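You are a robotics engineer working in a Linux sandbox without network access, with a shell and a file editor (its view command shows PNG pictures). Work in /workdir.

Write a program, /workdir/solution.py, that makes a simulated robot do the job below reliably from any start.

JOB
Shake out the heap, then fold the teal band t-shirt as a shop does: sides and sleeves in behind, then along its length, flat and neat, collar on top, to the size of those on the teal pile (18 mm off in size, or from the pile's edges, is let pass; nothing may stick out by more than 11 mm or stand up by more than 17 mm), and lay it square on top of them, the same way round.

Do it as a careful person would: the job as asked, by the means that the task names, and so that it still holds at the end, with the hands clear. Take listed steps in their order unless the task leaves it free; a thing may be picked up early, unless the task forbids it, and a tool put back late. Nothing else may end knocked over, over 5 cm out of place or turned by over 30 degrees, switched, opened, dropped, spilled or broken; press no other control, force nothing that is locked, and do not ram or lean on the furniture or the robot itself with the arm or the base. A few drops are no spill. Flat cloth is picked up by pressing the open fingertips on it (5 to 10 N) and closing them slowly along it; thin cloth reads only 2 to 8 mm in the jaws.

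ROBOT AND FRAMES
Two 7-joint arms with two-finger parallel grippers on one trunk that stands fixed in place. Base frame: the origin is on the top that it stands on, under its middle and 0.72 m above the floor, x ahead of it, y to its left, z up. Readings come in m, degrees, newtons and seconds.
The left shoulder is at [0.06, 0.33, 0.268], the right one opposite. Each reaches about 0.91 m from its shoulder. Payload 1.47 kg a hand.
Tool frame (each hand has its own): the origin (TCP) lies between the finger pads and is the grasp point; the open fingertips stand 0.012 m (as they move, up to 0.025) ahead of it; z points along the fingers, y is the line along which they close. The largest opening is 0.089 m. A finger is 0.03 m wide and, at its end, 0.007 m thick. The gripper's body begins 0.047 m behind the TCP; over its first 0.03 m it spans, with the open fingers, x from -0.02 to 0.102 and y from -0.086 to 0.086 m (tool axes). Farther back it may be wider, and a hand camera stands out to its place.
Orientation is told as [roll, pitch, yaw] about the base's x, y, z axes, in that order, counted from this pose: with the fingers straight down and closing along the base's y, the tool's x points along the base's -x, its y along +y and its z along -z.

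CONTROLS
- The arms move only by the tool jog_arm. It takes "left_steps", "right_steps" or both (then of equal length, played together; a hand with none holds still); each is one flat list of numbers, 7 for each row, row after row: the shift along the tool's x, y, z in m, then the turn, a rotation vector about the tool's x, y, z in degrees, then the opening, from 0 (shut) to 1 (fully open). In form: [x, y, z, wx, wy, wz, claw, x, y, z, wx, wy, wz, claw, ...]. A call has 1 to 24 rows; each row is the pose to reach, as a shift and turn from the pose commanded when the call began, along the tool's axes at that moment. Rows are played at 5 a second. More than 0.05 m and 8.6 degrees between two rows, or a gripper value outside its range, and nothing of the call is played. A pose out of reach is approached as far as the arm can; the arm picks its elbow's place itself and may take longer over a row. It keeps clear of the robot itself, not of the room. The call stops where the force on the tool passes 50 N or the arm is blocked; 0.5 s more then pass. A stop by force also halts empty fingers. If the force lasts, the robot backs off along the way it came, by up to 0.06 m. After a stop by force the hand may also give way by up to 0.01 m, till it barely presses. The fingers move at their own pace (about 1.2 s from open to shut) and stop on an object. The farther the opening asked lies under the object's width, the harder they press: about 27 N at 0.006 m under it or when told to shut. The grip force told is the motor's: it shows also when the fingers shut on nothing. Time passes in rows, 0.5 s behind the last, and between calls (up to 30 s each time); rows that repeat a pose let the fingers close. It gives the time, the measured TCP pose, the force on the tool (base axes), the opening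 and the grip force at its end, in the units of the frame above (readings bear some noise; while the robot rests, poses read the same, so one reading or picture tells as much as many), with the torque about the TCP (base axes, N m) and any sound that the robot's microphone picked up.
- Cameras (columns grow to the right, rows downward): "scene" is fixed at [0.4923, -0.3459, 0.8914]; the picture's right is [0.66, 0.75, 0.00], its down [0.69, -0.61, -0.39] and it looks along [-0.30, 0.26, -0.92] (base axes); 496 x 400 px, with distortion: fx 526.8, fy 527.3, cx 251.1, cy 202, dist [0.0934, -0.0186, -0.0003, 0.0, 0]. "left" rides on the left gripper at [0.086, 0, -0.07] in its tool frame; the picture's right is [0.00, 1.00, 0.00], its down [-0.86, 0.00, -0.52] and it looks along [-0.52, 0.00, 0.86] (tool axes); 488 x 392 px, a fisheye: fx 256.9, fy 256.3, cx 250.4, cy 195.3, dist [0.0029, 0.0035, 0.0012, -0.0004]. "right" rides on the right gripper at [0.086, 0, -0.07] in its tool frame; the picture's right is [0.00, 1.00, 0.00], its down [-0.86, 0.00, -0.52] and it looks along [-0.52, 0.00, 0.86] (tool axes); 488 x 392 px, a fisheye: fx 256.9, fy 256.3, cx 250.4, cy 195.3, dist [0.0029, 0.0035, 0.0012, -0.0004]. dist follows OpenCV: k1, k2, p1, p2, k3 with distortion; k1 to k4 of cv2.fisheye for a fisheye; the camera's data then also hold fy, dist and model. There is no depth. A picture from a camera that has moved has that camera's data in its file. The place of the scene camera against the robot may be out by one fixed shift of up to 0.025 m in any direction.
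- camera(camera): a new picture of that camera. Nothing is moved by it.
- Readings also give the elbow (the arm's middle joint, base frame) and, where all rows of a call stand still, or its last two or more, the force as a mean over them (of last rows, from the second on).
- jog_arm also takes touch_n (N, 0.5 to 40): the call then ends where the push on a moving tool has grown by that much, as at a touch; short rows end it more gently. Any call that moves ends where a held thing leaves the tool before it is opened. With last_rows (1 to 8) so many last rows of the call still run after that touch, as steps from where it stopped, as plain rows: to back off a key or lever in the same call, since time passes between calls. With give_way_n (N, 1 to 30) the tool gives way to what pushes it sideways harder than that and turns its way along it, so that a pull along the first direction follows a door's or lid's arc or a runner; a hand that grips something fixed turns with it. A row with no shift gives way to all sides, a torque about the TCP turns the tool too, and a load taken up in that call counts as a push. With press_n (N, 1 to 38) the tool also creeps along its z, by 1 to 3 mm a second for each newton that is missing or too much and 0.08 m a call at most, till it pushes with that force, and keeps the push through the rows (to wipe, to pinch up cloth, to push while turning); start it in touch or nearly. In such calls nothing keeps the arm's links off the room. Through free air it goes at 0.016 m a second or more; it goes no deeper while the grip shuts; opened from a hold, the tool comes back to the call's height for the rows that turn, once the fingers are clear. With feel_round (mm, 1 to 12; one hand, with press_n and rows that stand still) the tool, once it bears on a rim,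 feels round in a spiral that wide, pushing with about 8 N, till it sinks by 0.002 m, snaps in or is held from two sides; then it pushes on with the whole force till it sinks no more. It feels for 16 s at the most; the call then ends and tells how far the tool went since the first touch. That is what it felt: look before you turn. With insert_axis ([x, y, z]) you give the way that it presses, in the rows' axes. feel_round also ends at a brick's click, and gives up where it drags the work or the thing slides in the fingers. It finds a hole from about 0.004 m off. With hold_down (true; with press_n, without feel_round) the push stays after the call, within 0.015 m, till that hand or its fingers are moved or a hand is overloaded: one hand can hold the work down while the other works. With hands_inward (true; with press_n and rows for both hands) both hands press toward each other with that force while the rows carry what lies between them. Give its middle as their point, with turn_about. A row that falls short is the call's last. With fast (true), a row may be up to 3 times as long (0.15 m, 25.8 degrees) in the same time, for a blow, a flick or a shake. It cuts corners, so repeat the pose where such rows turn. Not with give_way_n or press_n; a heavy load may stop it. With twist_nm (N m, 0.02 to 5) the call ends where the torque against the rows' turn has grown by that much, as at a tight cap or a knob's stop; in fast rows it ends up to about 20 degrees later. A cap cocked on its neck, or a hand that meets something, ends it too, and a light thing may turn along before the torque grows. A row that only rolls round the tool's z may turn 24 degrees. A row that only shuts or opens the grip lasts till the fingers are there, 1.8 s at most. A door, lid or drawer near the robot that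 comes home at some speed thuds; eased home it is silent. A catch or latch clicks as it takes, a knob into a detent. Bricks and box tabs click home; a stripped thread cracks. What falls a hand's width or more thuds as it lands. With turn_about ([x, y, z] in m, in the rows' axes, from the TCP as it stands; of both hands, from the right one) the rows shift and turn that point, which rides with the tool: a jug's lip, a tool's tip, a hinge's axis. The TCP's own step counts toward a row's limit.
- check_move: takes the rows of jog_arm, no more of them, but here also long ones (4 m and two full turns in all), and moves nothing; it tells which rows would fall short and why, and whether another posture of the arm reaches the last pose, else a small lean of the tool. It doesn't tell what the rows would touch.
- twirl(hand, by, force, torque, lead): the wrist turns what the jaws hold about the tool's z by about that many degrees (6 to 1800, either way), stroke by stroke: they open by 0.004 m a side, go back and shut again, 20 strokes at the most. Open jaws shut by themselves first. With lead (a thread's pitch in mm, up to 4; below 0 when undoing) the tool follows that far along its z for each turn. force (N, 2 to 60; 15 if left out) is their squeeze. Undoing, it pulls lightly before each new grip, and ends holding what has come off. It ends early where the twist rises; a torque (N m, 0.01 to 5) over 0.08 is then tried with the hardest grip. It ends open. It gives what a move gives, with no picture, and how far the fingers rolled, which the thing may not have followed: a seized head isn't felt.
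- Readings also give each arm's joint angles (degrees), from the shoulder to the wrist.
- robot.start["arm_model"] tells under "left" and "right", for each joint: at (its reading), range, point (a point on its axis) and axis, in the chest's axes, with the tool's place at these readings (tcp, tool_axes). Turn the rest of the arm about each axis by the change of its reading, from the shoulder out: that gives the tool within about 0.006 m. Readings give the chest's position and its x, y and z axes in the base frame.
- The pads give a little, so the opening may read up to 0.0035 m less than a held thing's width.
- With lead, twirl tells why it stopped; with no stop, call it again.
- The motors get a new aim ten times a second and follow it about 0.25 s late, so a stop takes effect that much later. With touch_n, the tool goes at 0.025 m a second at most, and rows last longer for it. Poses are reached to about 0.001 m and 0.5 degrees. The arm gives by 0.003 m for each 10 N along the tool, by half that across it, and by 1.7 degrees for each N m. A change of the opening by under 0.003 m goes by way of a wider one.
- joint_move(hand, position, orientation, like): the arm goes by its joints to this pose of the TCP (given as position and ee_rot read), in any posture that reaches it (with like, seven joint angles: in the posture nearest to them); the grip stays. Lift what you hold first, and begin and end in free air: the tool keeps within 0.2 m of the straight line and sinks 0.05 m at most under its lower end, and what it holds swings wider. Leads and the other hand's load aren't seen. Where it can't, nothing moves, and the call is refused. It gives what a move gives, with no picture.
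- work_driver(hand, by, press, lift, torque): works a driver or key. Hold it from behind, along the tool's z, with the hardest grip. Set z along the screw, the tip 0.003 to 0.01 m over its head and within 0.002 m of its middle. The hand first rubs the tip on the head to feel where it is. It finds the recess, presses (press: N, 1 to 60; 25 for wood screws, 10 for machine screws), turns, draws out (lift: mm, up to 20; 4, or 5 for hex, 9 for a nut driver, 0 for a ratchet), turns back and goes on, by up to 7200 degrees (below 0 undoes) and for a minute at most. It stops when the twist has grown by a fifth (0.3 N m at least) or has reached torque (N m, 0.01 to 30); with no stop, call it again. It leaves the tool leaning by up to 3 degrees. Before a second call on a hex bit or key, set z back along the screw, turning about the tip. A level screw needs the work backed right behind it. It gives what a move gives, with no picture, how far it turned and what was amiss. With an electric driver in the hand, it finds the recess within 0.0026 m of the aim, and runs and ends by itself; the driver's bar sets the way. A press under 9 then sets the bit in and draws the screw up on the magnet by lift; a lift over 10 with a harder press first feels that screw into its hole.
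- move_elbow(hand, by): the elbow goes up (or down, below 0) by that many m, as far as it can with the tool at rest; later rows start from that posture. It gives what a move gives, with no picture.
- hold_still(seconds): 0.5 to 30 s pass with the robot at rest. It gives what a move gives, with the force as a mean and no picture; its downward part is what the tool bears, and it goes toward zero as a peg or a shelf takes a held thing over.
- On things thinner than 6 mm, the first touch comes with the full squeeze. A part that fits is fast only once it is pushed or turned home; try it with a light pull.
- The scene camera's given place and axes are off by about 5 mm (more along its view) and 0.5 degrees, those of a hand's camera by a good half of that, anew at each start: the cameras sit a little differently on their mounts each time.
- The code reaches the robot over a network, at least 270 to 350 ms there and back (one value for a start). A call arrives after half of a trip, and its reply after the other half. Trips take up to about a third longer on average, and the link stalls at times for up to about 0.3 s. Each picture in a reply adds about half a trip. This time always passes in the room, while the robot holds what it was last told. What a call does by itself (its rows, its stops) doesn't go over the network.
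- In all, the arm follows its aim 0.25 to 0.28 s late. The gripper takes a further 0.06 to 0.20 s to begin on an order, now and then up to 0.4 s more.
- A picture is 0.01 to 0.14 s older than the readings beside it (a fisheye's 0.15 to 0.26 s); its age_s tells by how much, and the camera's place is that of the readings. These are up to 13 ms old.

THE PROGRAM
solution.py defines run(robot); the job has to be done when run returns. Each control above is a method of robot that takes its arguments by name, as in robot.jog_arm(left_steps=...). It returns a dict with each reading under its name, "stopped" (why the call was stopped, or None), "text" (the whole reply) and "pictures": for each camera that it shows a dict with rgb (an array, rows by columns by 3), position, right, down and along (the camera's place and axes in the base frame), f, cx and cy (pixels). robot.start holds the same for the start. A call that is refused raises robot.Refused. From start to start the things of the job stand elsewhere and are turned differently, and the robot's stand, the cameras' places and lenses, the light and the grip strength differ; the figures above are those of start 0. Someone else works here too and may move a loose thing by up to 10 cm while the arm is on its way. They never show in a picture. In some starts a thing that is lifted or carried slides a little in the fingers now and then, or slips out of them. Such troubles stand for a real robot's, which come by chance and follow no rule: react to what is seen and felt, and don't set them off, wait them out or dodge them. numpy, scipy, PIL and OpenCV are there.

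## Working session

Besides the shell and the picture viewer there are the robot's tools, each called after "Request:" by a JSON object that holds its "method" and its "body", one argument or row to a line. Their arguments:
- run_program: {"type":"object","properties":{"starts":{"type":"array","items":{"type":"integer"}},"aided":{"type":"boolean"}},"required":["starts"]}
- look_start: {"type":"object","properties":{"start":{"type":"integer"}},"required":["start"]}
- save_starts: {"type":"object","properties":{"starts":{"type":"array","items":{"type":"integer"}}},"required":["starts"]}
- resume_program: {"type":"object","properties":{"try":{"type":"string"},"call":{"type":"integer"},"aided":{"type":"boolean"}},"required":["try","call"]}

Start 0 reads:
time: 0.0
left_position: [0.4626, -0.0072, 0.3155]
left_ee_rot: [0.0, 0.0, -0.1]
left_wrist_force: [0.6, 0.3, 0.1]
left_wrist_torque: [-0.02, -0.04, 0.02]
left_grip_width: 0.0888
left_grasp_force: 0.0
left_joint angles: [33.0, 9.2, 7.7, 91.5, -1.3, 79.4, -139.2]
left_elbow: [0.1393, 0.2733, 0.5447]
right_position: [0.3413, -0.4583, 0.3593]
right_ee_rot: [0.0, 0.0, 0.0]
right_wrist_force: [0.2, -0.7, 0.4]
right_wrist_torque: [0.01, 0.04, -0.01]
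right_grip_width: 0.0884
right_grasp_force: 0.0
right_joint angles: [-53.2, -35.1, 19.7, 124.5, 11.2, 89.0, 143.0]
right_elbow: [-0.0034, -0.2145, 0.5336]
chest position: [0.0, 0.0, 0.2682]
chest axes: [[1.0, -0.0004, 0.0], [0.0004, 1.0, 0.0], [0.0, 0.0, 1.0]]
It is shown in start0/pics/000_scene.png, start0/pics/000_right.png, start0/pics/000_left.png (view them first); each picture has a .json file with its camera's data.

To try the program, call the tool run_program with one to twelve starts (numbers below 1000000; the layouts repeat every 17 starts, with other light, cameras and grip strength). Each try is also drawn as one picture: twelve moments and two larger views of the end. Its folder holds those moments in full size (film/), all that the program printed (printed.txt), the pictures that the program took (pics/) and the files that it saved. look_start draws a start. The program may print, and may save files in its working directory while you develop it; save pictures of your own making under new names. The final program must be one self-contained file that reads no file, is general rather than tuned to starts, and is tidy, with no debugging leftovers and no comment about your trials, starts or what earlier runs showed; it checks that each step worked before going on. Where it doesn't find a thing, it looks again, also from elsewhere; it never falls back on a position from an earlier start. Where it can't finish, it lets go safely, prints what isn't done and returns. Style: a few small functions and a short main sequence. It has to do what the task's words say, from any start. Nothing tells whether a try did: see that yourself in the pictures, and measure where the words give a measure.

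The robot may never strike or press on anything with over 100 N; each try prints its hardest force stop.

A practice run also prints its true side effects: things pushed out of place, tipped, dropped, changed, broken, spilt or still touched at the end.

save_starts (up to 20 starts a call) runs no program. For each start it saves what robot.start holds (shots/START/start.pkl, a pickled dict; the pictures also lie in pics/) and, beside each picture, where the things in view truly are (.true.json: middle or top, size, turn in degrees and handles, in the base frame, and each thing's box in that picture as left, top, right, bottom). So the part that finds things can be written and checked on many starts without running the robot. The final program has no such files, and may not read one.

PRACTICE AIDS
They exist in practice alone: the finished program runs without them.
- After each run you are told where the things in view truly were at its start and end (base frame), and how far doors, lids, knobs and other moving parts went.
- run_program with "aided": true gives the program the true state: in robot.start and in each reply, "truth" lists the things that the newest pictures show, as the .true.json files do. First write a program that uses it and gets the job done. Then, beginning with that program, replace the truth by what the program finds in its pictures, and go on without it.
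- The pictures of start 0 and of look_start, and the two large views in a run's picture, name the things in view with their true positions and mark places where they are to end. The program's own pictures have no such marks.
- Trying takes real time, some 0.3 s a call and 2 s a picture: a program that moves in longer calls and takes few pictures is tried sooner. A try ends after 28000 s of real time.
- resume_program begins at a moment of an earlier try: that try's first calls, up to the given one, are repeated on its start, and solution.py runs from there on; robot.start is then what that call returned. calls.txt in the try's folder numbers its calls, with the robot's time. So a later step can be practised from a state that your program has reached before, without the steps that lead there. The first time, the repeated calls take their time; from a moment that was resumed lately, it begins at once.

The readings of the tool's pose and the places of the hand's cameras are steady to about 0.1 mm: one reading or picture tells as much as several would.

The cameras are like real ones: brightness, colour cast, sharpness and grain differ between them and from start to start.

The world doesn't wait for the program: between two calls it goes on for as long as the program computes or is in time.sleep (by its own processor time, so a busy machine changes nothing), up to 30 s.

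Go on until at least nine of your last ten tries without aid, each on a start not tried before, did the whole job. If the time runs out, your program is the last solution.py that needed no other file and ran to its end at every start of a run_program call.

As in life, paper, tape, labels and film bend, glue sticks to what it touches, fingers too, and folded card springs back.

```bash
cd /workdir; ls -laR . | head -50; cat start0/pics/*.json; nproc; free -g; python3 -V; pip list 2>/dev/null
```

```text
.:
total 16
drwxr-xr-x  4 agent agent 4096 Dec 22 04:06 .
drwxr-xr-x 22 root  root  4096 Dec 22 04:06 ..
drwxr-xr-x  2 agent agent 4096 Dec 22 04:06 pics
drwxr-xr-x  3 agent agent 4096 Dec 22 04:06 start0

./pics:
total 8
drwxr-xr-x 2 agent agent 4096 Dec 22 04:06 .
drwxr-xr-x 4 agent agent 4096 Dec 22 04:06 ..

./start0:
total 12
drwxr-xr-x 3 agent agent 4096 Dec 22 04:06 .
drwxr-xr-x 4 agent agent 4096 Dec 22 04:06 ..
drwxr-xr-x 2 agent agent 4096 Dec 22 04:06 pics

./start0/pics:
total 728
drwxr-xr-x 2 agent agent   4096 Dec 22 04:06 .
drwxr-xr-x 3 agent agent   4096 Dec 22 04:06 ..
-rw-r--r-- 1 agent agent    274 Jan  1  1970 000_left.json
-rw-r--r-- 1 agent agent 230520 Jan  1  1970 000_left.png
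-rw-r--r-- 1 agent agent    272 Jan  1  1970 000_right.json
-rw-r--r-- 1 agent agent 229725 Jan  1  1970 000_right.png
-rw-r--r-- 1 agent agent    272 Jan  1  1970 000_scene.json
-rw-r--r-- 1 agent agent 256401 Jan  1  1970 000_scene.png
{"position": [0.3761, -0.0075, 0.3846], "right": [0.0018, 1.0, -0.0003], "down": [0.8555, -0.0015, 0.5177], "along": [0.5177, -0.0011, -0.8555], "f": 256.9, "cx": 250.4, "cy": 195.3, "fy": 256.3, "dist": [0.0029, 0.0035, 0.0012, -0.0004], "model": "fisheye", "age_s": 0.237}{"position": [0.2549, -0.458, 0.4294], "right": [0.0017, 1.0, -0.0004], "down": [0.8557, -0.0012, 0.5175], "along": [0.5175, -0.0012, -0.8557], "f": 256.9, "cx": 250.4, "cy": 195.3, "fy": 256.3, "dist": [0.0029, 0.0035, 0.0012, -0.0004], "model": "fisheye", "age_s": 0.23}{"position": [0.4923, -0.3459, 0.8914], "right": [0.6605, 0.7508, 0.0], "down": [0.6901, -0.607, -0.3941], "along": [-0.2959, 0.2603, -0.919], "f": 526.8, "cx": 251.1, "cy": 202.0, "fy": 527.3, "dist": [0.0934, -0.0186, -0.0003, 0.0, 0], "model": "radial", "age_s": 0.092}2
               total        used        free      shared  buff/cache   available
Mem:               3           0           3           0           0           3
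Swap:              0           0           0
Python 3.13.15
```

View /workdir/start0/pics/000_scene.png

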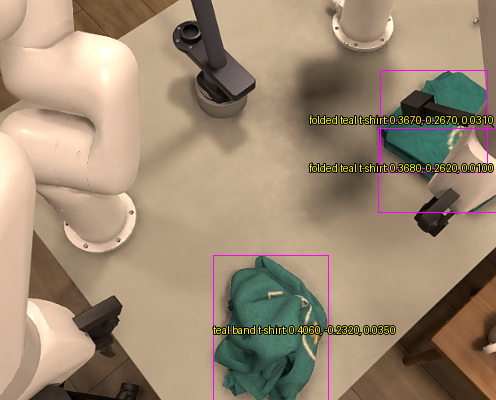

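View /workdir/start0/pics/000_left.png

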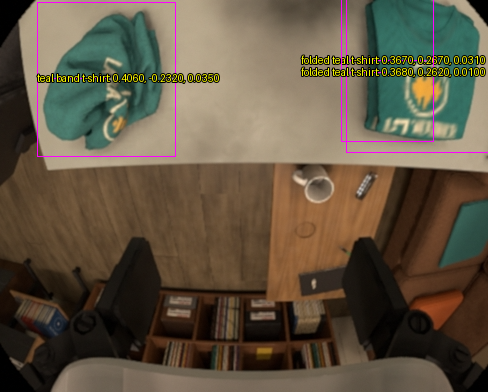

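View /workdir/start0/pics/000_right.png

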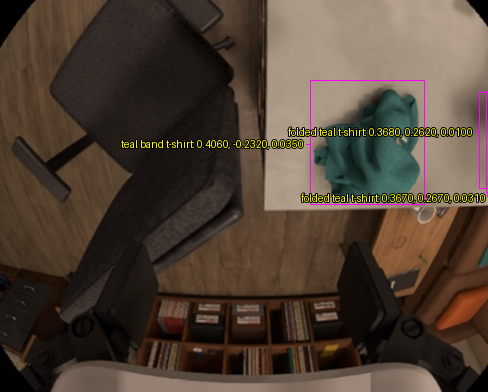

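Request:
{"method": "save_starts", "body": {
  "starts": [0,1,2,3,4,5,6,7,8,9,10,11,12,13,14,15,16]
}}

```text
shots/0: start.pkl, pics/000_scene.true.json, pics/000_right.true.json, pics/000_left.true.json
shots/1: start.pkl, pics/000_scene.true.json, pics/000_right.true.json, pics/000_left.true.json
shots/2: start.pkl, pics/000_scene.true.json, pics/000_right.true.json, pics/000_left.true.json
shots/3: start.pkl, pics/000_scene.true.json, pics/000_right.true.json, pics/000_left.true.json
shots/4: start.pkl, pics/000_scene.true.json, pics/000_right.true.json, pics/000_left.true.json
shots/5: start.pkl, pics/000_scene.true.json, pics/000_right.true.json, pics/000_left.true.json
shots/6: start.pkl, pics/000_scene.true.json, pics/000_right.true.json, pics/000_left.true.json
shots/7: start.pkl, pics/000_scene.true.json, pics/000_right.true.json, pics/000_left.true.json
shots/8: start.pkl, pics/000_scene.true.json, pics/000_right.true.json, pics/000_left.true.json
shots/9: start.pkl, pics/000_scene.true.json, pics/000_right.true.json, pics/000_left.true.json
shots/10: start.pkl, pics/000_scene.true.json, pics/000_right.true.json, pics/000_left.true.json
shots/11: start.pkl, pics/000_scene.true.json, pics/000_right.true.json, pics/000_left.true.json
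shots/12: start.pkl, pics/000_scene.true.json, pics/000_right.true.json, pics/000_left.true.json
shots/13: start.pkl, pics/000_scene.true.json, pics/000_right.true.json, pics/000_left.true.json
shots/14: start.pkl, pics/000_scene.true.json, pics/000_right.true.json, pics/000_left.true.json
shots/15: start.pkl, pics/000_scene.true.json, pics/000_right.true.json, pics/000_left.true.json
shots/16: start.pkl, pics/000_scene.true.json, pics/000_right.true.json, pics/000_left.true.json
```

```bash
cd /workdir; python3 -c "
import numpy, scipy, cv2, PIL; print(numpy.__version__, scipy.__version__, cv2.__version__, PIL.__version__)"; python3 -c "import matplotlib; print(matplotlib.__version__)"; python3 -c "import mujoco"; python3 -c "import torch"; python3 -c "import skimage"; python3 -c "import numba"; which gcc g++ cc clang; python3 -c "help('modules')" 2>/dev/null | tail -90
```

```text
2.3.5 1.16.1 4.12.0 12.3.0

Please wait a moment while I gather a list of all available modules...

OpenGL              _stat               fcntl               readline
PIL                 _statistics         filecmp             reprlib
__future__          _string             fileinput           resource
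__hello__           _strptime           fnmatch             rlcompleter
__phello__          _struct             fractions           robot_link
_abc                _suggestions        fsspec              runpy
_aix_support        _symtable           ftplib              sched
_android_support    _sysconfig          functools           scipy
_apple_support      _sysconfigdata__linux_x86_64-linux-gnu gc                  secrets
_ast                _testbuffer         genericpath         select
_asyncio            _testcapi           getopt              selectors
_bisect             _testclinic         getpass             shelve
_blake2             _testclinic_limited gettext             shlex
_bz2                _testexternalinspection glfw                shutil
_codecs             _testimportmultiple glob                signal
_codecs_cn          _testinternalcapi   graphlib            site
_codecs_hk          _testlimitedcapi    grp                 smtplib
_codecs_iso2022     _testmultiphase     gzip                socket
_codecs_jp          _testsinglephase    hashlib             socketserver
_codecs_kr          _thread             heapq               sqlite3
_codecs_tw          _threading_local    hmac                sre_compile
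_collections        _tokenize           html                sre_constants
_collections_abc    _tracemalloc        http                sre_parse
_colorize           _typing             idlelib             ssl
_compat_pickle      _uuid               imaplib             stat
_compression        _warnings           importlib           statistics
_contextvars        _weakref            importlib_resources string
_csv                _weakrefset         inspect             stringprep
_ctypes             _xxtestfuzz         io                  struct
_ctypes_test        _zoneinfo           ipaddress           subprocess
_curses             abc                 itertools           symtable
_curses_panel       absl                json                sys
_datetime           antigravity         keyword             sysconfig
_dbm                argparse            linecache           syslog
_decimal            array               locale              tabnanny
_elementtree        ast                 logging             tarfile
_functools          asyncio             lzma                tempfile
_gdbm               atexit              mailbox             termios
_hashlib            base64              marshal             test
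_heapq              bdb                 math                textwrap
_imp                binascii            mimetypes           this
_interpchannels     bisect              mmap                threading
_interpqueues       builtins            modulefinder        time
_interpreters       bz2                 mujoco              timeit
_io                 cProfile            multiprocessing     tkinter
_ios_support        calendar            netrc               token
_json               cmath               ntpath              tokenize
_locale             cmd                 nturl2path          tomllib
_lsprof             code                numbers             trace
_lzma               codecs              numpy               traceback
_markupbase         codeop              opcode              tracemalloc
_md5                collections         operator            tty
_multibytecodec     colorsys            optparse            turtle
_multiprocessing    compileall          os                  turtledemo
_opcode             concurrent          pathlib             types
_opcode_metadata    configparser        pdb                 typing
_operator           contextlib          pickle              typing_extensions
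_osx_support        contextvars         pickletools         unicodedata
_pickle             copy                pkgutil             unittest
_posixshmem         copyreg             platform            urllib
_posixsubprocess    csv                 plistlib            uuid
_py_abc             ctypes              poplib              venv
_pydatetime         curses              posix               warnings
_pydecimal          cv2                 posixpath           wave
_pyio               dataclasses         pprint              weakref
_pylong             datetime            profile             webbrowser
_pyrepl             dbm                 pstats              wsgiref
_queue              decimal             pty                 xml
_random             difflib             pwd                 xmlrpc
_sha1               dis                 py_compile          xxlimited
_sha2               doctest             pyclbr              xxlimited_35
_sha3               email               pydoc               xxsubtype
_signal             encodings           pydoc_data          zipapp
_sitebuiltins       ensurepip           pyexpat             zipfile
_socket             enum                queue               zipimport
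_sqlite3            errno               quopri              zipp
_sre                etils               random              zlib
_ssl                faulthandler        re                  zoneinfo

Enter any module name to get more help.  Or, type "modules spam" to search
for modules whose name or summary contain the string "spam".
Traceback (most recent call last):
  File "<string>", line 1, in <module>
    import matplotlib; print(matplotlib.__version__)
    ^^^^^^^^^^^^^^^^^
ModuleNotFoundError: No module named 'matplotlib'
Traceback (most recent call last):
  File "<string>", line 1, in <module>
    import torch
ModuleNotFoundError: No module named 'torch'
Traceback (most recent call last):
  File "<string>", line 1, in <module>
    import skimage
ModuleNotFoundError: No module named 'skimage'
Traceback (most recent call last):
  File "<string>", line 1, in <module>
    import numba
ModuleNotFoundError: No module named 'numba'
which: no gcc in (/usr/local/sbin:/usr/local/bin:/usr/sbin:/usr/bin:/sbin:/bin)
which: no g++ in (/usr/local/sbin:/usr/local/bin:/usr/sbin:/usr/bin:/sbin:/bin)
which: no cc in (/usr/local/sbin:/usr/local/bin:/usr/sbin:/usr/bin:/sbin:/bin)
which: no clang in (/usr/local/sbin:/usr/local/bin:/usr/sbin:/usr/bin:/sbin:/bin)
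```

```bash
cd /workdir; cat shots/0/pics/*.true.json; echo; python3 -c "
import pickle,numpy as np
s=pickle.load(open('shots/0/start.pkl','rb'))
for k,v in s.items():
    if k=='pictures':
        for c,p in v.items(): print(c,{a:(b if a!='rgb' else b.shape) for a,b in p.items()})
    else: print(k,repr(v))
"
python3 - <<'E'
import json,pickle
for i in range(17):
    s=pickle.load(open(f'/workdir/shots/{i}/start.pkl','rb'))
    d={}
    for c in ['scene','left','right']:
        t=json.load(open(f'/workdir/shots/{i}/pics/000_{c}.true.json'))
        for o in (t if isinstance(t,list) else t.get('things',[])):
            d[json.dumps({k:v for k,v in o.items() if k!='box'})]=1
    print(i,s['left_position'],s['right_position'],s['pictures']['scene']['position'],s['pictures']['scene']['along'], s['chest position'])
    for k in d: print('   ',k)
E
```

```text
{"time_s": 0.0, "things": [{"name": "teal band t-shirt", "centre": [0.406, -0.232, 0.035], "corners": [[0.379, -0.332, 0.006], [0.509, -0.294, 0.007], [0.443, -0.146, 0.01], [0.297, -0.165, 0.004]], "top_z": 0.128, "own_corners": [[0.325, -0.228, 0.002], [0.401, -0.209, 0.001], [0.423, -0.33, 0.001], [0.344, -0.16, 0.003]], "lies_open": 0.17, "neck": [0.498, -0.283, 0.002], "box": [37, 2, 175, 156]}, {"name": "folded teal t-shirt", "centre": [0.367, 0.267, 0.031], "size": [0.215, 0.244, 0.021], "yaw": 93.0, "tilt": 0, "foot_top_z": [0.021, 0.041], "box": [346, -29, 505, 152]}, {"name": "folded teal t-shirt", "centre": [0.368, 0.262, 0.01], "size": [0.215, 0.244, 0.021], "yaw": 91.0, "tilt": 0, "foot_top_z": [-0.002, 0.022], "box": [341, -16, 433, 141]}]}{"time_s": 0.0, "things": [{"name": "teal band t-shirt", "centre": [0.406, -0.232, 0.035], "corners": [[0.379, -0.332, 0.006], [0.509, -0.294, 0.007], [0.443, -0.146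, 0.01], [0.297, -0.165, 0.004]], "top_z": 0.128, "own_corners": [[0.325, -0.228, 0.002], [0.401, -0.209, 0.001], [0.423, -0.33, 0.001], [0.344, -0.16, 0.003]], "lies_open": 0.17, "neck": [0.498, -0.283, 0.002], "box": [310, 80, 424, 204]}, {"name": "folded teal t-shirt", "centre": [0.367, 0.267, 0.031], "size": [0.215, 0.244, 0.021], "yaw": 93.0, "tilt": 0, "foot_top_z": [0.021, 0.041], "box": [486, 91, 545, 192]}, {"name": "folded teal t-shirt", "centre": [0.368, 0.262, 0.01], "size": [0.215, 0.244, 0.021], "yaw": 91.0, "tilt": 0, "foot_top_z": [-0.002, 0.022], "box": [479, 92, 528, 188]}]}{"time_s": 0.0, "things": [{"name": "teal band t-shirt", "centre": [0.406, -0.232, 0.035], "corners": [[0.379, -0.332, 0.006], [0.509, -0.294, 0.007], [0.443, -0.146, 0.01], [0.297, -0.165, 0.004]], "top_z": 0.128, "own_corners": [[0.325, -0.228, 0.002], [0.401, -0.209, 0.001], [0.423, -0.33, 0.001], [0.344, -0.16, 0.003]], "lies_open": 0.17, "neck": [0.498, -0.283, 0.002], "box": [213, 255, 328, 404]}, {"name": "folded teal t-shirt", "centre": [0.367, 0.267, 0.031], "size": [0.215, 0.244, 0.021], "yaw": 93.0, "tilt": 0, "foot_top_z": [0.021, 0.041], "box": [380, 70, 487, 172]}, {"name": "folded teal t-shirt", "centre": [0.368, 0.262, 0.01], "size": [0.215, 0.244, 0.021], "yaw": 91.0, "tilt": 0, "foot_top_z": [-0.002, 0.022], "box": [378, 128, 506, 212]}]}
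stopped None
text 'time: 0.0\nleft_position: [0.4626, -0.0072, 0.3155]\nleft_ee_rot: [0.0, 0.0, -0.1]\nleft_wrist_force: [0.6, 0.3, 0.1]\nleft_wrist_torque: [-0.02, -0.04, 0.02]\nleft_grip_width: 0.0888\nleft_grasp_force: 0.0\nleft_joint angles: [33.0, 9.2, 7.7, 91.5, -1.3, 79.4, -139.2]\nleft_elbow: [0.1393, 0.2733, 0.5447]\nright_position: [0.3413, -0.4583, 0.3593]\nright_ee_rot: [0.0, 0.0, 0.0]\nright_wrist_force: [0.2, -0.7, 0.4]\nright_wrist_torque: [0.01, 0.04, -0.01]\nright_grip_width: 0.0884\nright_grasp_force: 0.0\nright_joint angles: [-53.2, -35.1, 19.7, 124.5, 11.2, 89.0, 143.0]\nright_elbow: [-0.0034, -0.2145, 0.5336]\nchest position: [0.0, 0.0, 0.2682]\nchest axes: [[1.0, -0.0004, 0.0], [0.0004, 1.0, 0.0], [0.0, 0.0, 1.0]]'
time 0.0
left_position [0.4626, -0.0072, 0.3155]
left_ee_rot [0.0, 0.0, -0.1]
left_wrist_force [0.6, 0.3, 0.1]
left_wrist_torque [-0.02, -0.04, 0.02]
left_grip_width 0.0888
left_grasp_force 0.0
left_joint angles [33.0, 9.2, 7.7, 91.5, -1.3, 79.4, -139.2]
left_elbow [0.1393, 0.2733, 0.5447]
right_position [0.3413, -0.4583, 0.3593]
right_ee_rot [0.0, 0.0, 0.0]
right_wrist_force [0.2, -0.7, 0.4]
right_wrist_torque [0.01, 0.04, -0.01]
right_grip_width 0.0884
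right_grasp_force 0.0
right_joint angles [-53.2, -35.1, 19.7, 124.5, 11.2, 89.0, 143.0]
right_elbow [-0.0034, -0.2145, 0.5336]
chest position [0.0, 0.0, 0.2682]
chest axes [[1.0, -0.0004, 0.0], [0.0004, 1.0, 0.0], [0.0, 0.0, 1.0]]
scene {'position': array([ 0.4923, -0.3459,  0.8914]), 'right': array([0.6605, 0.7508, 0.    ]), 'down': array([ 0.6901, -0.607 , -0.3941]), 'along': array([-0.2959,  0.2603, -0.919 ]), 'f': 526.8, 'cx': 251.1, 'cy': 202.0, 'fy': 527.3, 'dist': array([ 0.0934, -0.0186, -0.0003,  0.    ,  0.    ]), 'model': 'radial', 'age_s': 0.092, 'rgb': (400, 496, 3)}
right {'position': array([ 0.2549, -0.458 ,  0.4294]), 'right': array([ 1.7e-03,  1.0e+00, -4.0e-04]), 'down': array([ 0.8557, -0.0012,  0.5175]), 'along': array([ 0.5175, -0.0012, -0.8557]), 'f': 256.9, 'cx': 250.4, 'cy': 195.3, 'fy': 256.3, 'dist': array([ 0.0029,  0.0035,  0.0012, -0.0004]), 'model': 'fisheye', 'age_s': 0.23, 'rgb': (392, 488, 3)}
left {'position': array([ 0.3761, -0.0075,  0.3846]), 'right': array([ 1.8e-03,  1.0e+00, -3.0e-04]), 'down': array([ 0.8555, -0.0015,  0.5177]), 'along': array([ 0.5177, -0.0011, -0.8555]), 'f': 256.9, 'cx': 250.4, 'cy': 195.3, 'fy': 256.3, 'dist': array([ 0.0029,  0.0035,  0.0012, -0.0004]), 'model': 'fisheye', 'age_s': 0.237, 'rgb': (392, 488, 3)}
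arm_model {'left': {'at': [32.95, 9.18, 7.72, 91.49, -1.25, 79.42, -139.23], 'range': [[-175.0, 175.0], [-116.0, 118.0], [-175.0, 175.0], [-3.0, 181.0], [-175.0, 175.0], [-95.0, 178.0], [-175.0, 175.0]], 'point': [[0.06, 0.33, 0.0], [0.06, 0.33, 0.0], [0.0992, 0.3046, 0.2893], [0.1385, 0.2707, 0.281], [0.4052, 0.0427, 0.2943], [0.4052, 0.0427, 0.2943], [0.4627, -0.0069, 0.1973]], 'axis': [[0.0, 0.0, -1.0], [0.5439, 0.8391, 0.0], [-0.1339, 0.0868, -0.9872], [0.6503, 0.7594, -0.0214], [-0.7441, 0.6423, 0.1836], [0.6534, 0.757, 0.0], [0.0, 0.0, 1.0]], 'slides': [False, False, False, False, False, False, False], 'tcp': [0.4627, -0.0069, 0.0475], 'tool_axes': [[-1.0, 0.0005, 0.0], [0.0005, 1.0, 0.0], [0.0, 0.0, -1.0]]}, 'right': {'at': [-53.17, -35.09, 19.69, 124.5, 11.16, 89.01, 142.97], 'range': [[-175.0, 175.0], [-116.0, 118.0], [-175.0, 175.0], [-3.0, 181.0], [-175.0, 175.0], [-95.0, 178.0], [-175.0, 175.0]], 'point': [[0.06, -0.33, 0.0], [0.06, -0.33, 0.0], [-0.041, -0.1952, 0.2398], [-0.0026, -0.217, 0.2682], [0.2808, -0.4121, 0.3383], [0.2808, -0.4121, 0.3383], [0.3415, -0.4579, 0.2413]], 'axis': [[0.0, 0.0, 1.0], [0.8004, 0.5994, 0.0], [-0.3446, 0.4602, 0.8182], [0.5884, 0.785, -0.1937], [0.798, -0.6024, -0.0174], [0.6025, 0.7981, -0.0002], [-0.0002, -0.0001, -1.0]], 'slides': [False, False, False, False, False, False, False], 'tcp': [0.3414, -0.4579, 0.0915], 'tool_axes': [[-1.0, 0.0004, 0.0002], [0.0004, 1.0, -0.0001], [-0.0002, -0.0001, -1.0]]}}
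0 [0.4626, -0.0072, 0.3155] [0.3413, -0.4583, 0.3593] [ 0.4923 -0.3459  0.8914] [-0.2959  0.2603 -0.919 ] [0.0, 0.0, 0.2682]
    {"name": "teal band t-shirt", "centre": [0.406, -0.232, 0.035], "corners": [[0.379, -0.332, 0.006], [0.509, -0.294, 0.007], [0.443, -0.146, 0.01], [0.297, -0.165, 0.004]], "top_z": 0.128, "own_corners": [[0.325, -0.228, 0.002], [0.401, -0.209, 0.001], [0.423, -0.33, 0.001], [0.344, -0.16, 0.003]], "lies_open": 0.17, "neck": [0.498, -0.283, 0.002]}
    {"name": "folded teal t-shirt", "centre": [0.367, 0.267, 0.031], "size": [0.215, 0.244, 0.021], "yaw": 93.0, "tilt": 0, "foot_top_z": [0.021, 0.041]}
    {"name": "folded teal t-shirt", "centre": [0.368, 0.262, 0.01], "size": [0.215, 0.244, 0.021], "yaw": 91.0, "tilt": 0, "foot_top_z": [-0.002, 0.022]}
1 [0.4626, -0.0095, 0.3562] [0.4377, -0.468, 0.2893] [ 0.1275 -0.1346  0.8615] [ 0.3892  0.0645 -0.9189] [0.0, 0.0, 0.2679]
    {"name": "teal band t-shirt", "centre": [0.527, -0.137, 0.035], "corners": [[0.48, -0.23, 0.006], [0.616, -0.218, 0.007], [0.581, -0.061, 0.01], [0.434, -0.049, 0.004]], "top_z": 0.128, "own_corners": [[0.448, -0.117, 0.002], [0.527, -0.113, 0.001], [0.523, -0.237, 0.001], [0.482, -0.053, 0.003]], "lies_open": 0.17, "neck": [0.607, -0.206, 0.002]}
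2 [0.3907, -0.025, 0.374] [0.4415, -0.4956, 0.3528] [ 0.4667 -0.1443  0.9064] [-0.2092 -0.0288 -0.9775] [-0.0001, 0.0001, 0.268]
    {"name": "teal band t-shirt", "centre": [0.47, -0.147, 0.035], "corners": [[0.432, -0.244, 0.006], [0.566, -0.22, 0.007], [0.517, -0.066, 0.01], [0.369, -0.069, 0.004]], "top_z": 0.128, "own_corners": [[0.39, -0.135, 0.002], [0.467, -0.124, 0.001], [0.476, -0.247, 0.001], [0.417, -0.068, 0.003]], "lies_open": 0.17, "neck": [0.557, -0.208, 0.002]}
    {"name": "folded teal t-shirt", "centre": [0.372, 0.262, 0.031], "size": [0.215, 0.244, 0.021], "yaw": 76.0, "tilt": 0, "foot_top_z": [0.021, 0.041]}
3 [0.4939, 0.4441, 0.2722] [0.4629, 0.0044, 0.2977] [ 0.3131 -0.0303  1.0061] [-0.2252  0.0988 -0.9693] [0.0, -0.0, 0.2679]
    {"name": "teal band t-shirt", "centre": [0.269, 0.019, 0.035], "corners": [[0.28, -0.085, 0.006], [0.388, -0.002, 0.007], [0.274, 0.112, 0.01], [0.143, 0.042, 0.004]], "top_z": 0.127, "own_corners": [[0.192, -0.007, 0.002], [0.256, 0.038, 0.001], [0.32, -0.067, 0.001], [0.186, 0.064, 0.003]], "lies_open": 0.17, "neck": [0.374, 0.004, 0.002]}
4 [0.3884, -0.0503, 0.3048] [0.4416, -0.4644, 0.2732] [ 0.3871 -0.2649  0.8723] [-0.1094  0.044  -0.993 ] [0.0, 0.0, 0.2679]
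    {"name": "teal band t-shirt", "centre": [0.409, -0.328, 0.035], "corners": [[0.342, -0.408, 0.006], [0.477, -0.428, 0.007], [0.48, -0.267, 0.01], [0.339, -0.222, 0.004]], "top_z": 0.128, "own_corners": [[0.338, -0.291, 0.002], [0.414, -0.306, 0.001], [0.383, -0.425, 0.001], [0.384, -0.237, 0.003]], "lies_open": 0.17, "neck": [0.472, -0.414, 0.002]}
    {"name": "folded teal t-shirt", "centre": [0.358, 0.209, 0.031], "size": [0.215, 0.244, 0.021], "yaw": 105.0, "tilt": 0, "foot_top_z": [0.021, 0.041]}
    {"name": "folded teal t-shirt", "centre": [0.359, 0.2, 0.01], "size": [0.215, 0.244, 0.021], "yaw": 102.0, "tilt": 0, "foot_top_z": [-0.002, 0.022]}
5 [0.3867, 0.0618, 0.3376] [0.3584, -0.2927, 0.341] [ 0.325  -0.0828  0.8569] [ 0.0821 -0.0646 -0.9945] [0.0001, 0.0001, 0.2679]
    {"name": "teal band t-shirt", "centre": [0.525, -0.114, 0.035], "corners": [[0.473, -0.205, 0.006], [0.609, -0.201, 0.007], [0.584, -0.042, 0.01], [0.437, -0.022, 0.004]], "top_z": 0.128, "own_corners": [[0.448, -0.09, 0.002], [0.526, -0.091, 0.001], [0.516, -0.214, 0.001], [0.485, -0.029, 0.003]], "lies_open": 0.17, "neck": [0.601, -0.188, 0.002]}
    {"name": "folded teal t-shirt", "centre": [0.417, 0.356, 0.031], "size": [0.215, 0.244, 0.021], "yaw": 111.0, "tilt": 0, "foot_top_z": [0.021, 0.041]}
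    {"name": "folded teal t-shirt", "centre": [0.419, 0.35, 0.01], "size": [0.215, 0.244, 0.021], "yaw": 108.0, "tilt": 0, "foot_top_z": [-0.002, 0.022]}
6 [0.319, 0.0316, 0.3761] [0.3534, -0.2987, 0.342] [ 0.4454 -0.1155  0.8659] [-0.1501 -0.0215 -0.9884] [0.0, 0.0001, 0.268]
    {"name": "teal band t-shirt", "centre": [0.498, -0.132, 0.035], "corners": [[0.48, -0.235, 0.006], [0.607, -0.185, 0.007], [0.528, -0.044, 0.01], [0.383, -0.075, 0.004]], "top_z": 0.128, "own_corners": [[0.417, -0.136, 0.002], [0.491, -0.11, 0.001], [0.524, -0.229, 0.001], [0.43, -0.065, 0.003]], "lies_open": 0.17, "neck": [0.595, -0.175, 0.002]}
7 [0.4628, 0.0, 0.3665] [0.3554, -0.2966, 0.3332] [ 0.1726 -0.1951  0.8124] [ 0.4217  0.1183 -0.899 ] [0.0001, -0.0002, 0.268]
    {"name": "teal band t-shirt", "centre": [0.576, -0.214, 0.035], "corners": [[0.535, -0.31, 0.006], [0.669, -0.291, 0.007], [0.626, -0.135, 0.01], [0.478, -0.132, 0.004]], "top_z": 0.127, "own_corners": [[0.497, -0.199, 0.002], [0.575, -0.191, 0.001], [0.579, -0.314, 0.001], [0.526, -0.134, 0.003]], "lies_open": 0.17, "neck": [0.66, -0.279, 0.002]}
    {"name": "folded teal t-shirt", "centre": [0.455, 0.29, 0.031], "size": [0.215, 0.244, 0.021], "yaw": 80.0, "tilt": 0, "foot_top_z": [0.021, 0.041]}
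8 [0.3864, 0.0639, 0.2979] [0.4032, -0.4066, 0.3433] [ 0.4969 -0.3114  0.8783] [-0.1807  0.2643 -0.9474] [-0.0001, 0.0001, 0.2681]
    {"name": "teal band t-shirt", "centre": [0.505, -0.209, 0.035], "corners": [[0.465, -0.305, 0.006], [0.6, -0.284, 0.007], [0.554, -0.129, 0.01], [0.406, -0.128, 0.004]], "top_z": 0.128, "own_corners": [[0.425, -0.195, 0.002], [0.503, -0.186, 0.001], [0.509, -0.309, 0.001], [0.454, -0.129, 0.003]], "lies_open": 0.17, "neck": [0.59, -0.272, 0.002]}
    {"name": "folded teal t-shirt", "centre": [0.441, 0.349, 0.031], "size": [0.215, 0.244, 0.021], "yaw": 82.0, "tilt": 0, "foot_top_z": [0.021, 0.041]}
    {"name": "folded teal t-shirt", "centre": [0.444, 0.352, 0.01], "size": [0.215, 0.244, 0.021], "yaw": 79.0, "tilt": 0, "foot_top_z": [-0.002, 0.022]}
9 [0.384, 0.0763, 0.3573] [0.366, -0.2833, 0.3344] [ 0.3932 -0.1197  0.8763] [ 0.1195 -0.0194 -0.9926] [0.0, -0.0001, 0.2681]
    {"name": "teal band t-shirt", "centre": [0.617, -0.155, 0.035], "corners": [[0.601, -0.258, 0.006], [0.726, -0.206, 0.007], [0.645, -0.066, 0.01], [0.501, -0.1, 0.004]], "top_z": 0.127, "own_corners": [[0.536, -0.16, 0.002], [0.609, -0.133, 0.001], [0.644, -0.251, 0.001], [0.548, -0.09, 0.003]], "lies_open": 0.17, "neck": [0.714, -0.196, 0.002]}
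    {"name": "folded teal t-shirt", "centre": [0.54, 0.341, 0.031], "size": [0.215, 0.244, 0.021], "yaw": 106.0, "tilt": 0, "foot_top_z": [0.021, 0.041]}
10 [0.3181, 0.0387, 0.3712] [0.4167, -0.4188, 0.2737] [ 0.7391 -0.2567  0.8903] [-0.43    0.0785 -0.8994] [0.0, 0.0, 0.2679]
    {"name": "teal band t-shirt", "centre": [0.608, -0.146, 0.035], "corners": [[0.59, -0.248, 0.006], [0.717, -0.199, 0.007], [0.638, -0.057, 0.01], [0.493, -0.089, 0.004]], "top_z": 0.127, "own_corners": [[0.527, -0.15, 0.002], [0.601, -0.124, 0.001], [0.634, -0.243, 0.001], [0.54, -0.079, 0.003]], "lies_open": 0.17, "neck": [0.705, -0.189, 0.002]}
11 [0.3183, -0.0356, 0.376] [0.3487, -0.4155, 0.3359] [ 0.1717 -0.041   0.8508] [ 0.1874 -0.2039 -0.9609] [0.0001, 0.0, 0.2682]
    {"name": "teal band t-shirt", "centre": [0.419, -0.175, 0.035], "corners": [[0.392, -0.275, 0.006], [0.523, -0.236, 0.007], [0.456, -0.089, 0.01], [0.309, -0.108, 0.004]], "top_z": 0.127, "own_corners": [[0.338, -0.171, 0.002], [0.414, -0.152, 0.001], [0.436, -0.273, 0.001], [0.357, -0.103, 0.003]], "lies_open": 0.17, "neck": [0.512, -0.226, 0.002]}
12 [0.3904, -0.0315, 0.3291] [0.3317, -0.5015, 0.3637] [ 0.5447 -0.1671  0.861 ] [-0.3162 -0.1491 -0.9369] [-0.0, -0.0, 0.268]
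    {"name": "teal band t-shirt", "centre": [0.43, -0.184, 0.035], "corners": [[0.457, -0.294, 0.003], [0.541, -0.233, 0.007], [0.457, -0.094, 0.01], [0.314, -0.131, 0.004]], "top_z": 0.128, "own_corners": [[0.35, -0.19, 0.002], [0.423, -0.162, 0.001], [0.46, -0.28, 0.001], [0.361, -0.12, 0.003]], "lies_open": 0.17, "neck": [0.529, -0.223, 0.002]}
    {"name": "folded teal t-shirt", "centre": [0.345, 0.251, 0.031], "size": [0.215, 0.244, 0.021], "yaw": 99.0, "tilt": 0, "foot_top_z": [0.021, 0.041]}
    {"name": "folded teal t-shirt", "centre": [0.345, 0.242, 0.01], "size": [0.215, 0.244, 0.021], "yaw": 96.0, "tilt": 0, "foot_top_z": [-0.002, 0.022]}
13 [0.3904, 0.0318, 0.3362] [0.3647, -0.2847, 0.3164] [ 0.6741 -0.186   0.8166] [-0.3184  0.1721 -0.9322] [-0.0002, 0.0002, 0.2681]
    {"name": "teal band t-shirt", "centre": [0.602, -0.129, 0.035], "corners": [[0.558, -0.223, 0.006], [0.693, -0.209, 0.007], [0.655, -0.052, 0.01], [0.508, -0.043, 0.004]], "top_z": 0.127, "own_corners": [[0.524, -0.11, 0.002], [0.602, -0.106, 0.001], [0.601, -0.229, 0.001], [0.556, -0.046, 0.003]], "lies_open": 0.17, "neck": [0.684, -0.196, 0.002]}
14 [0.3858, 0.0668, 0.2831] [0.4106, -0.3051, 0.2877] [ 0.6626 -0.068   0.8337] [-0.3102 -0.0556 -0.949 ] [-0.0, 0.0002, 0.268]
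    {"name": "teal band t-shirt", "centre": [0.628, -0.122, 0.035], "corners": [[0.596, -0.221, 0.006], [0.728, -0.19, 0.007], [0.671, -0.039, 0.01], [0.523, -0.05, 0.004]], "top_z": 0.128, "own_corners": [[0.548, -0.114, 0.002], [0.625, -0.1, 0.001], [0.64, -0.222, 0.001], [0.571, -0.047, 0.003]], "lies_open": 0.17, "neck": [0.718, -0.179, 0.002]}
    {"name": "folded teal t-shirt", "centre": [0.557, 0.3, 0.031], "size": [0.215, 0.244, 0.021], "yaw": 97.0, "tilt": 0, "foot_top_z": [0.021, 0.041]}
    {"name": "folded teal t-shirt", "centre": [0.557, 0.291, 0.01], "size": [0.215, 0.244, 0.021], "yaw": 95.0, "tilt": 0, "foot_top_z": [-0.002, 0.022]}
15 [0.3177, 0.0418, 0.376] [0.3513, -0.3011, 0.3389] [ 0.601  -0.141   0.9009] [-0.2426  0.0089 -0.9701] [-0.0001, 0.0, 0.2682]
    {"name": "teal band t-shirt", "centre": [0.618, -0.157, 0.035], "corners": [[0.569, -0.249, 0.006], [0.705, -0.241, 0.007], [0.674, -0.082, 0.01], [0.527, -0.067, 0.004]], "top_z": 0.128, "own_corners": [[0.54, -0.135, 0.002], [0.618, -0.134, 0.001], [0.612, -0.257, 0.001], [0.575, -0.073, 0.003]], "lies_open": 0.17, "neck": [0.697, -0.228, 0.002]}
16 [0.386, -0.0657, 0.29] [0.3772, -0.5178, 0.3376] [ 0.0882 -0.1373  0.8644] [ 0.3246 -0.1058 -0.9399] [-0.0001, 0.0, 0.268]
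    {"name": "teal band t-shirt", "centre": [0.338, -0.304, 0.035], "corners": [[0.273, -0.385, 0.006], [0.407, -0.403, 0.007], [0.408, -0.242, 0.01], [0.266, -0.199, 0.004]], "top_z": 0.128, "own_corners": [[0.266, -0.268, 0.002], [0.343, -0.282, 0.001], [0.313, -0.401, 0.001], [0.312, -0.213, 0.003]], "lies_open": 0.17, "neck": [0.402, -0.389, 0.002]}
    {"name": "folded teal t-shirt", "centre": [0.319, 0.206, 0.031], "size": [0.215, 0.244, 0.021], "yaw": 75.0, "tilt": 0, "foot_top_z": [0.021, 0.041]}
    {"name": "folded teal t-shirt", "centre": [0.321, 0.204, 0.01], "size": [0.215, 0.244, 0.021], "yaw": 72.0, "tilt": 0, "foot_top_z": [-0.002, 0.022]}
```

```bash
cd /workdir; mkdir -p dev view; cat > dev/mont.py <<'E'
import pickle,numpy as np,cv2
for name,idx in [('a',range(0,6)),('b',range(6,12)),('c',range(12,17))]:
    rows=[]
    for i in idx:
        s=pickle.load(open(f'/workdir/shots/{i}/start.pkl','rb'))
        ims=[cv2.resize(s['pictures'][c]['rgb'],(400,322)) for c in ['scene','left','right']]
        im=np.hstack(ims).copy(); cv2.putText(im,str(i),(5,25),0,0.9,(255,255,0),2)
        rows.append(im)
    if len(rows)%2: rows.append(rows[-1]*0)
    cv2.imwrite(f'/workdir/view/m_{name}.png',np.vstack(rows)[...,::-1])
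E
python3 dev/mont.py
```

```text
(no output)
```

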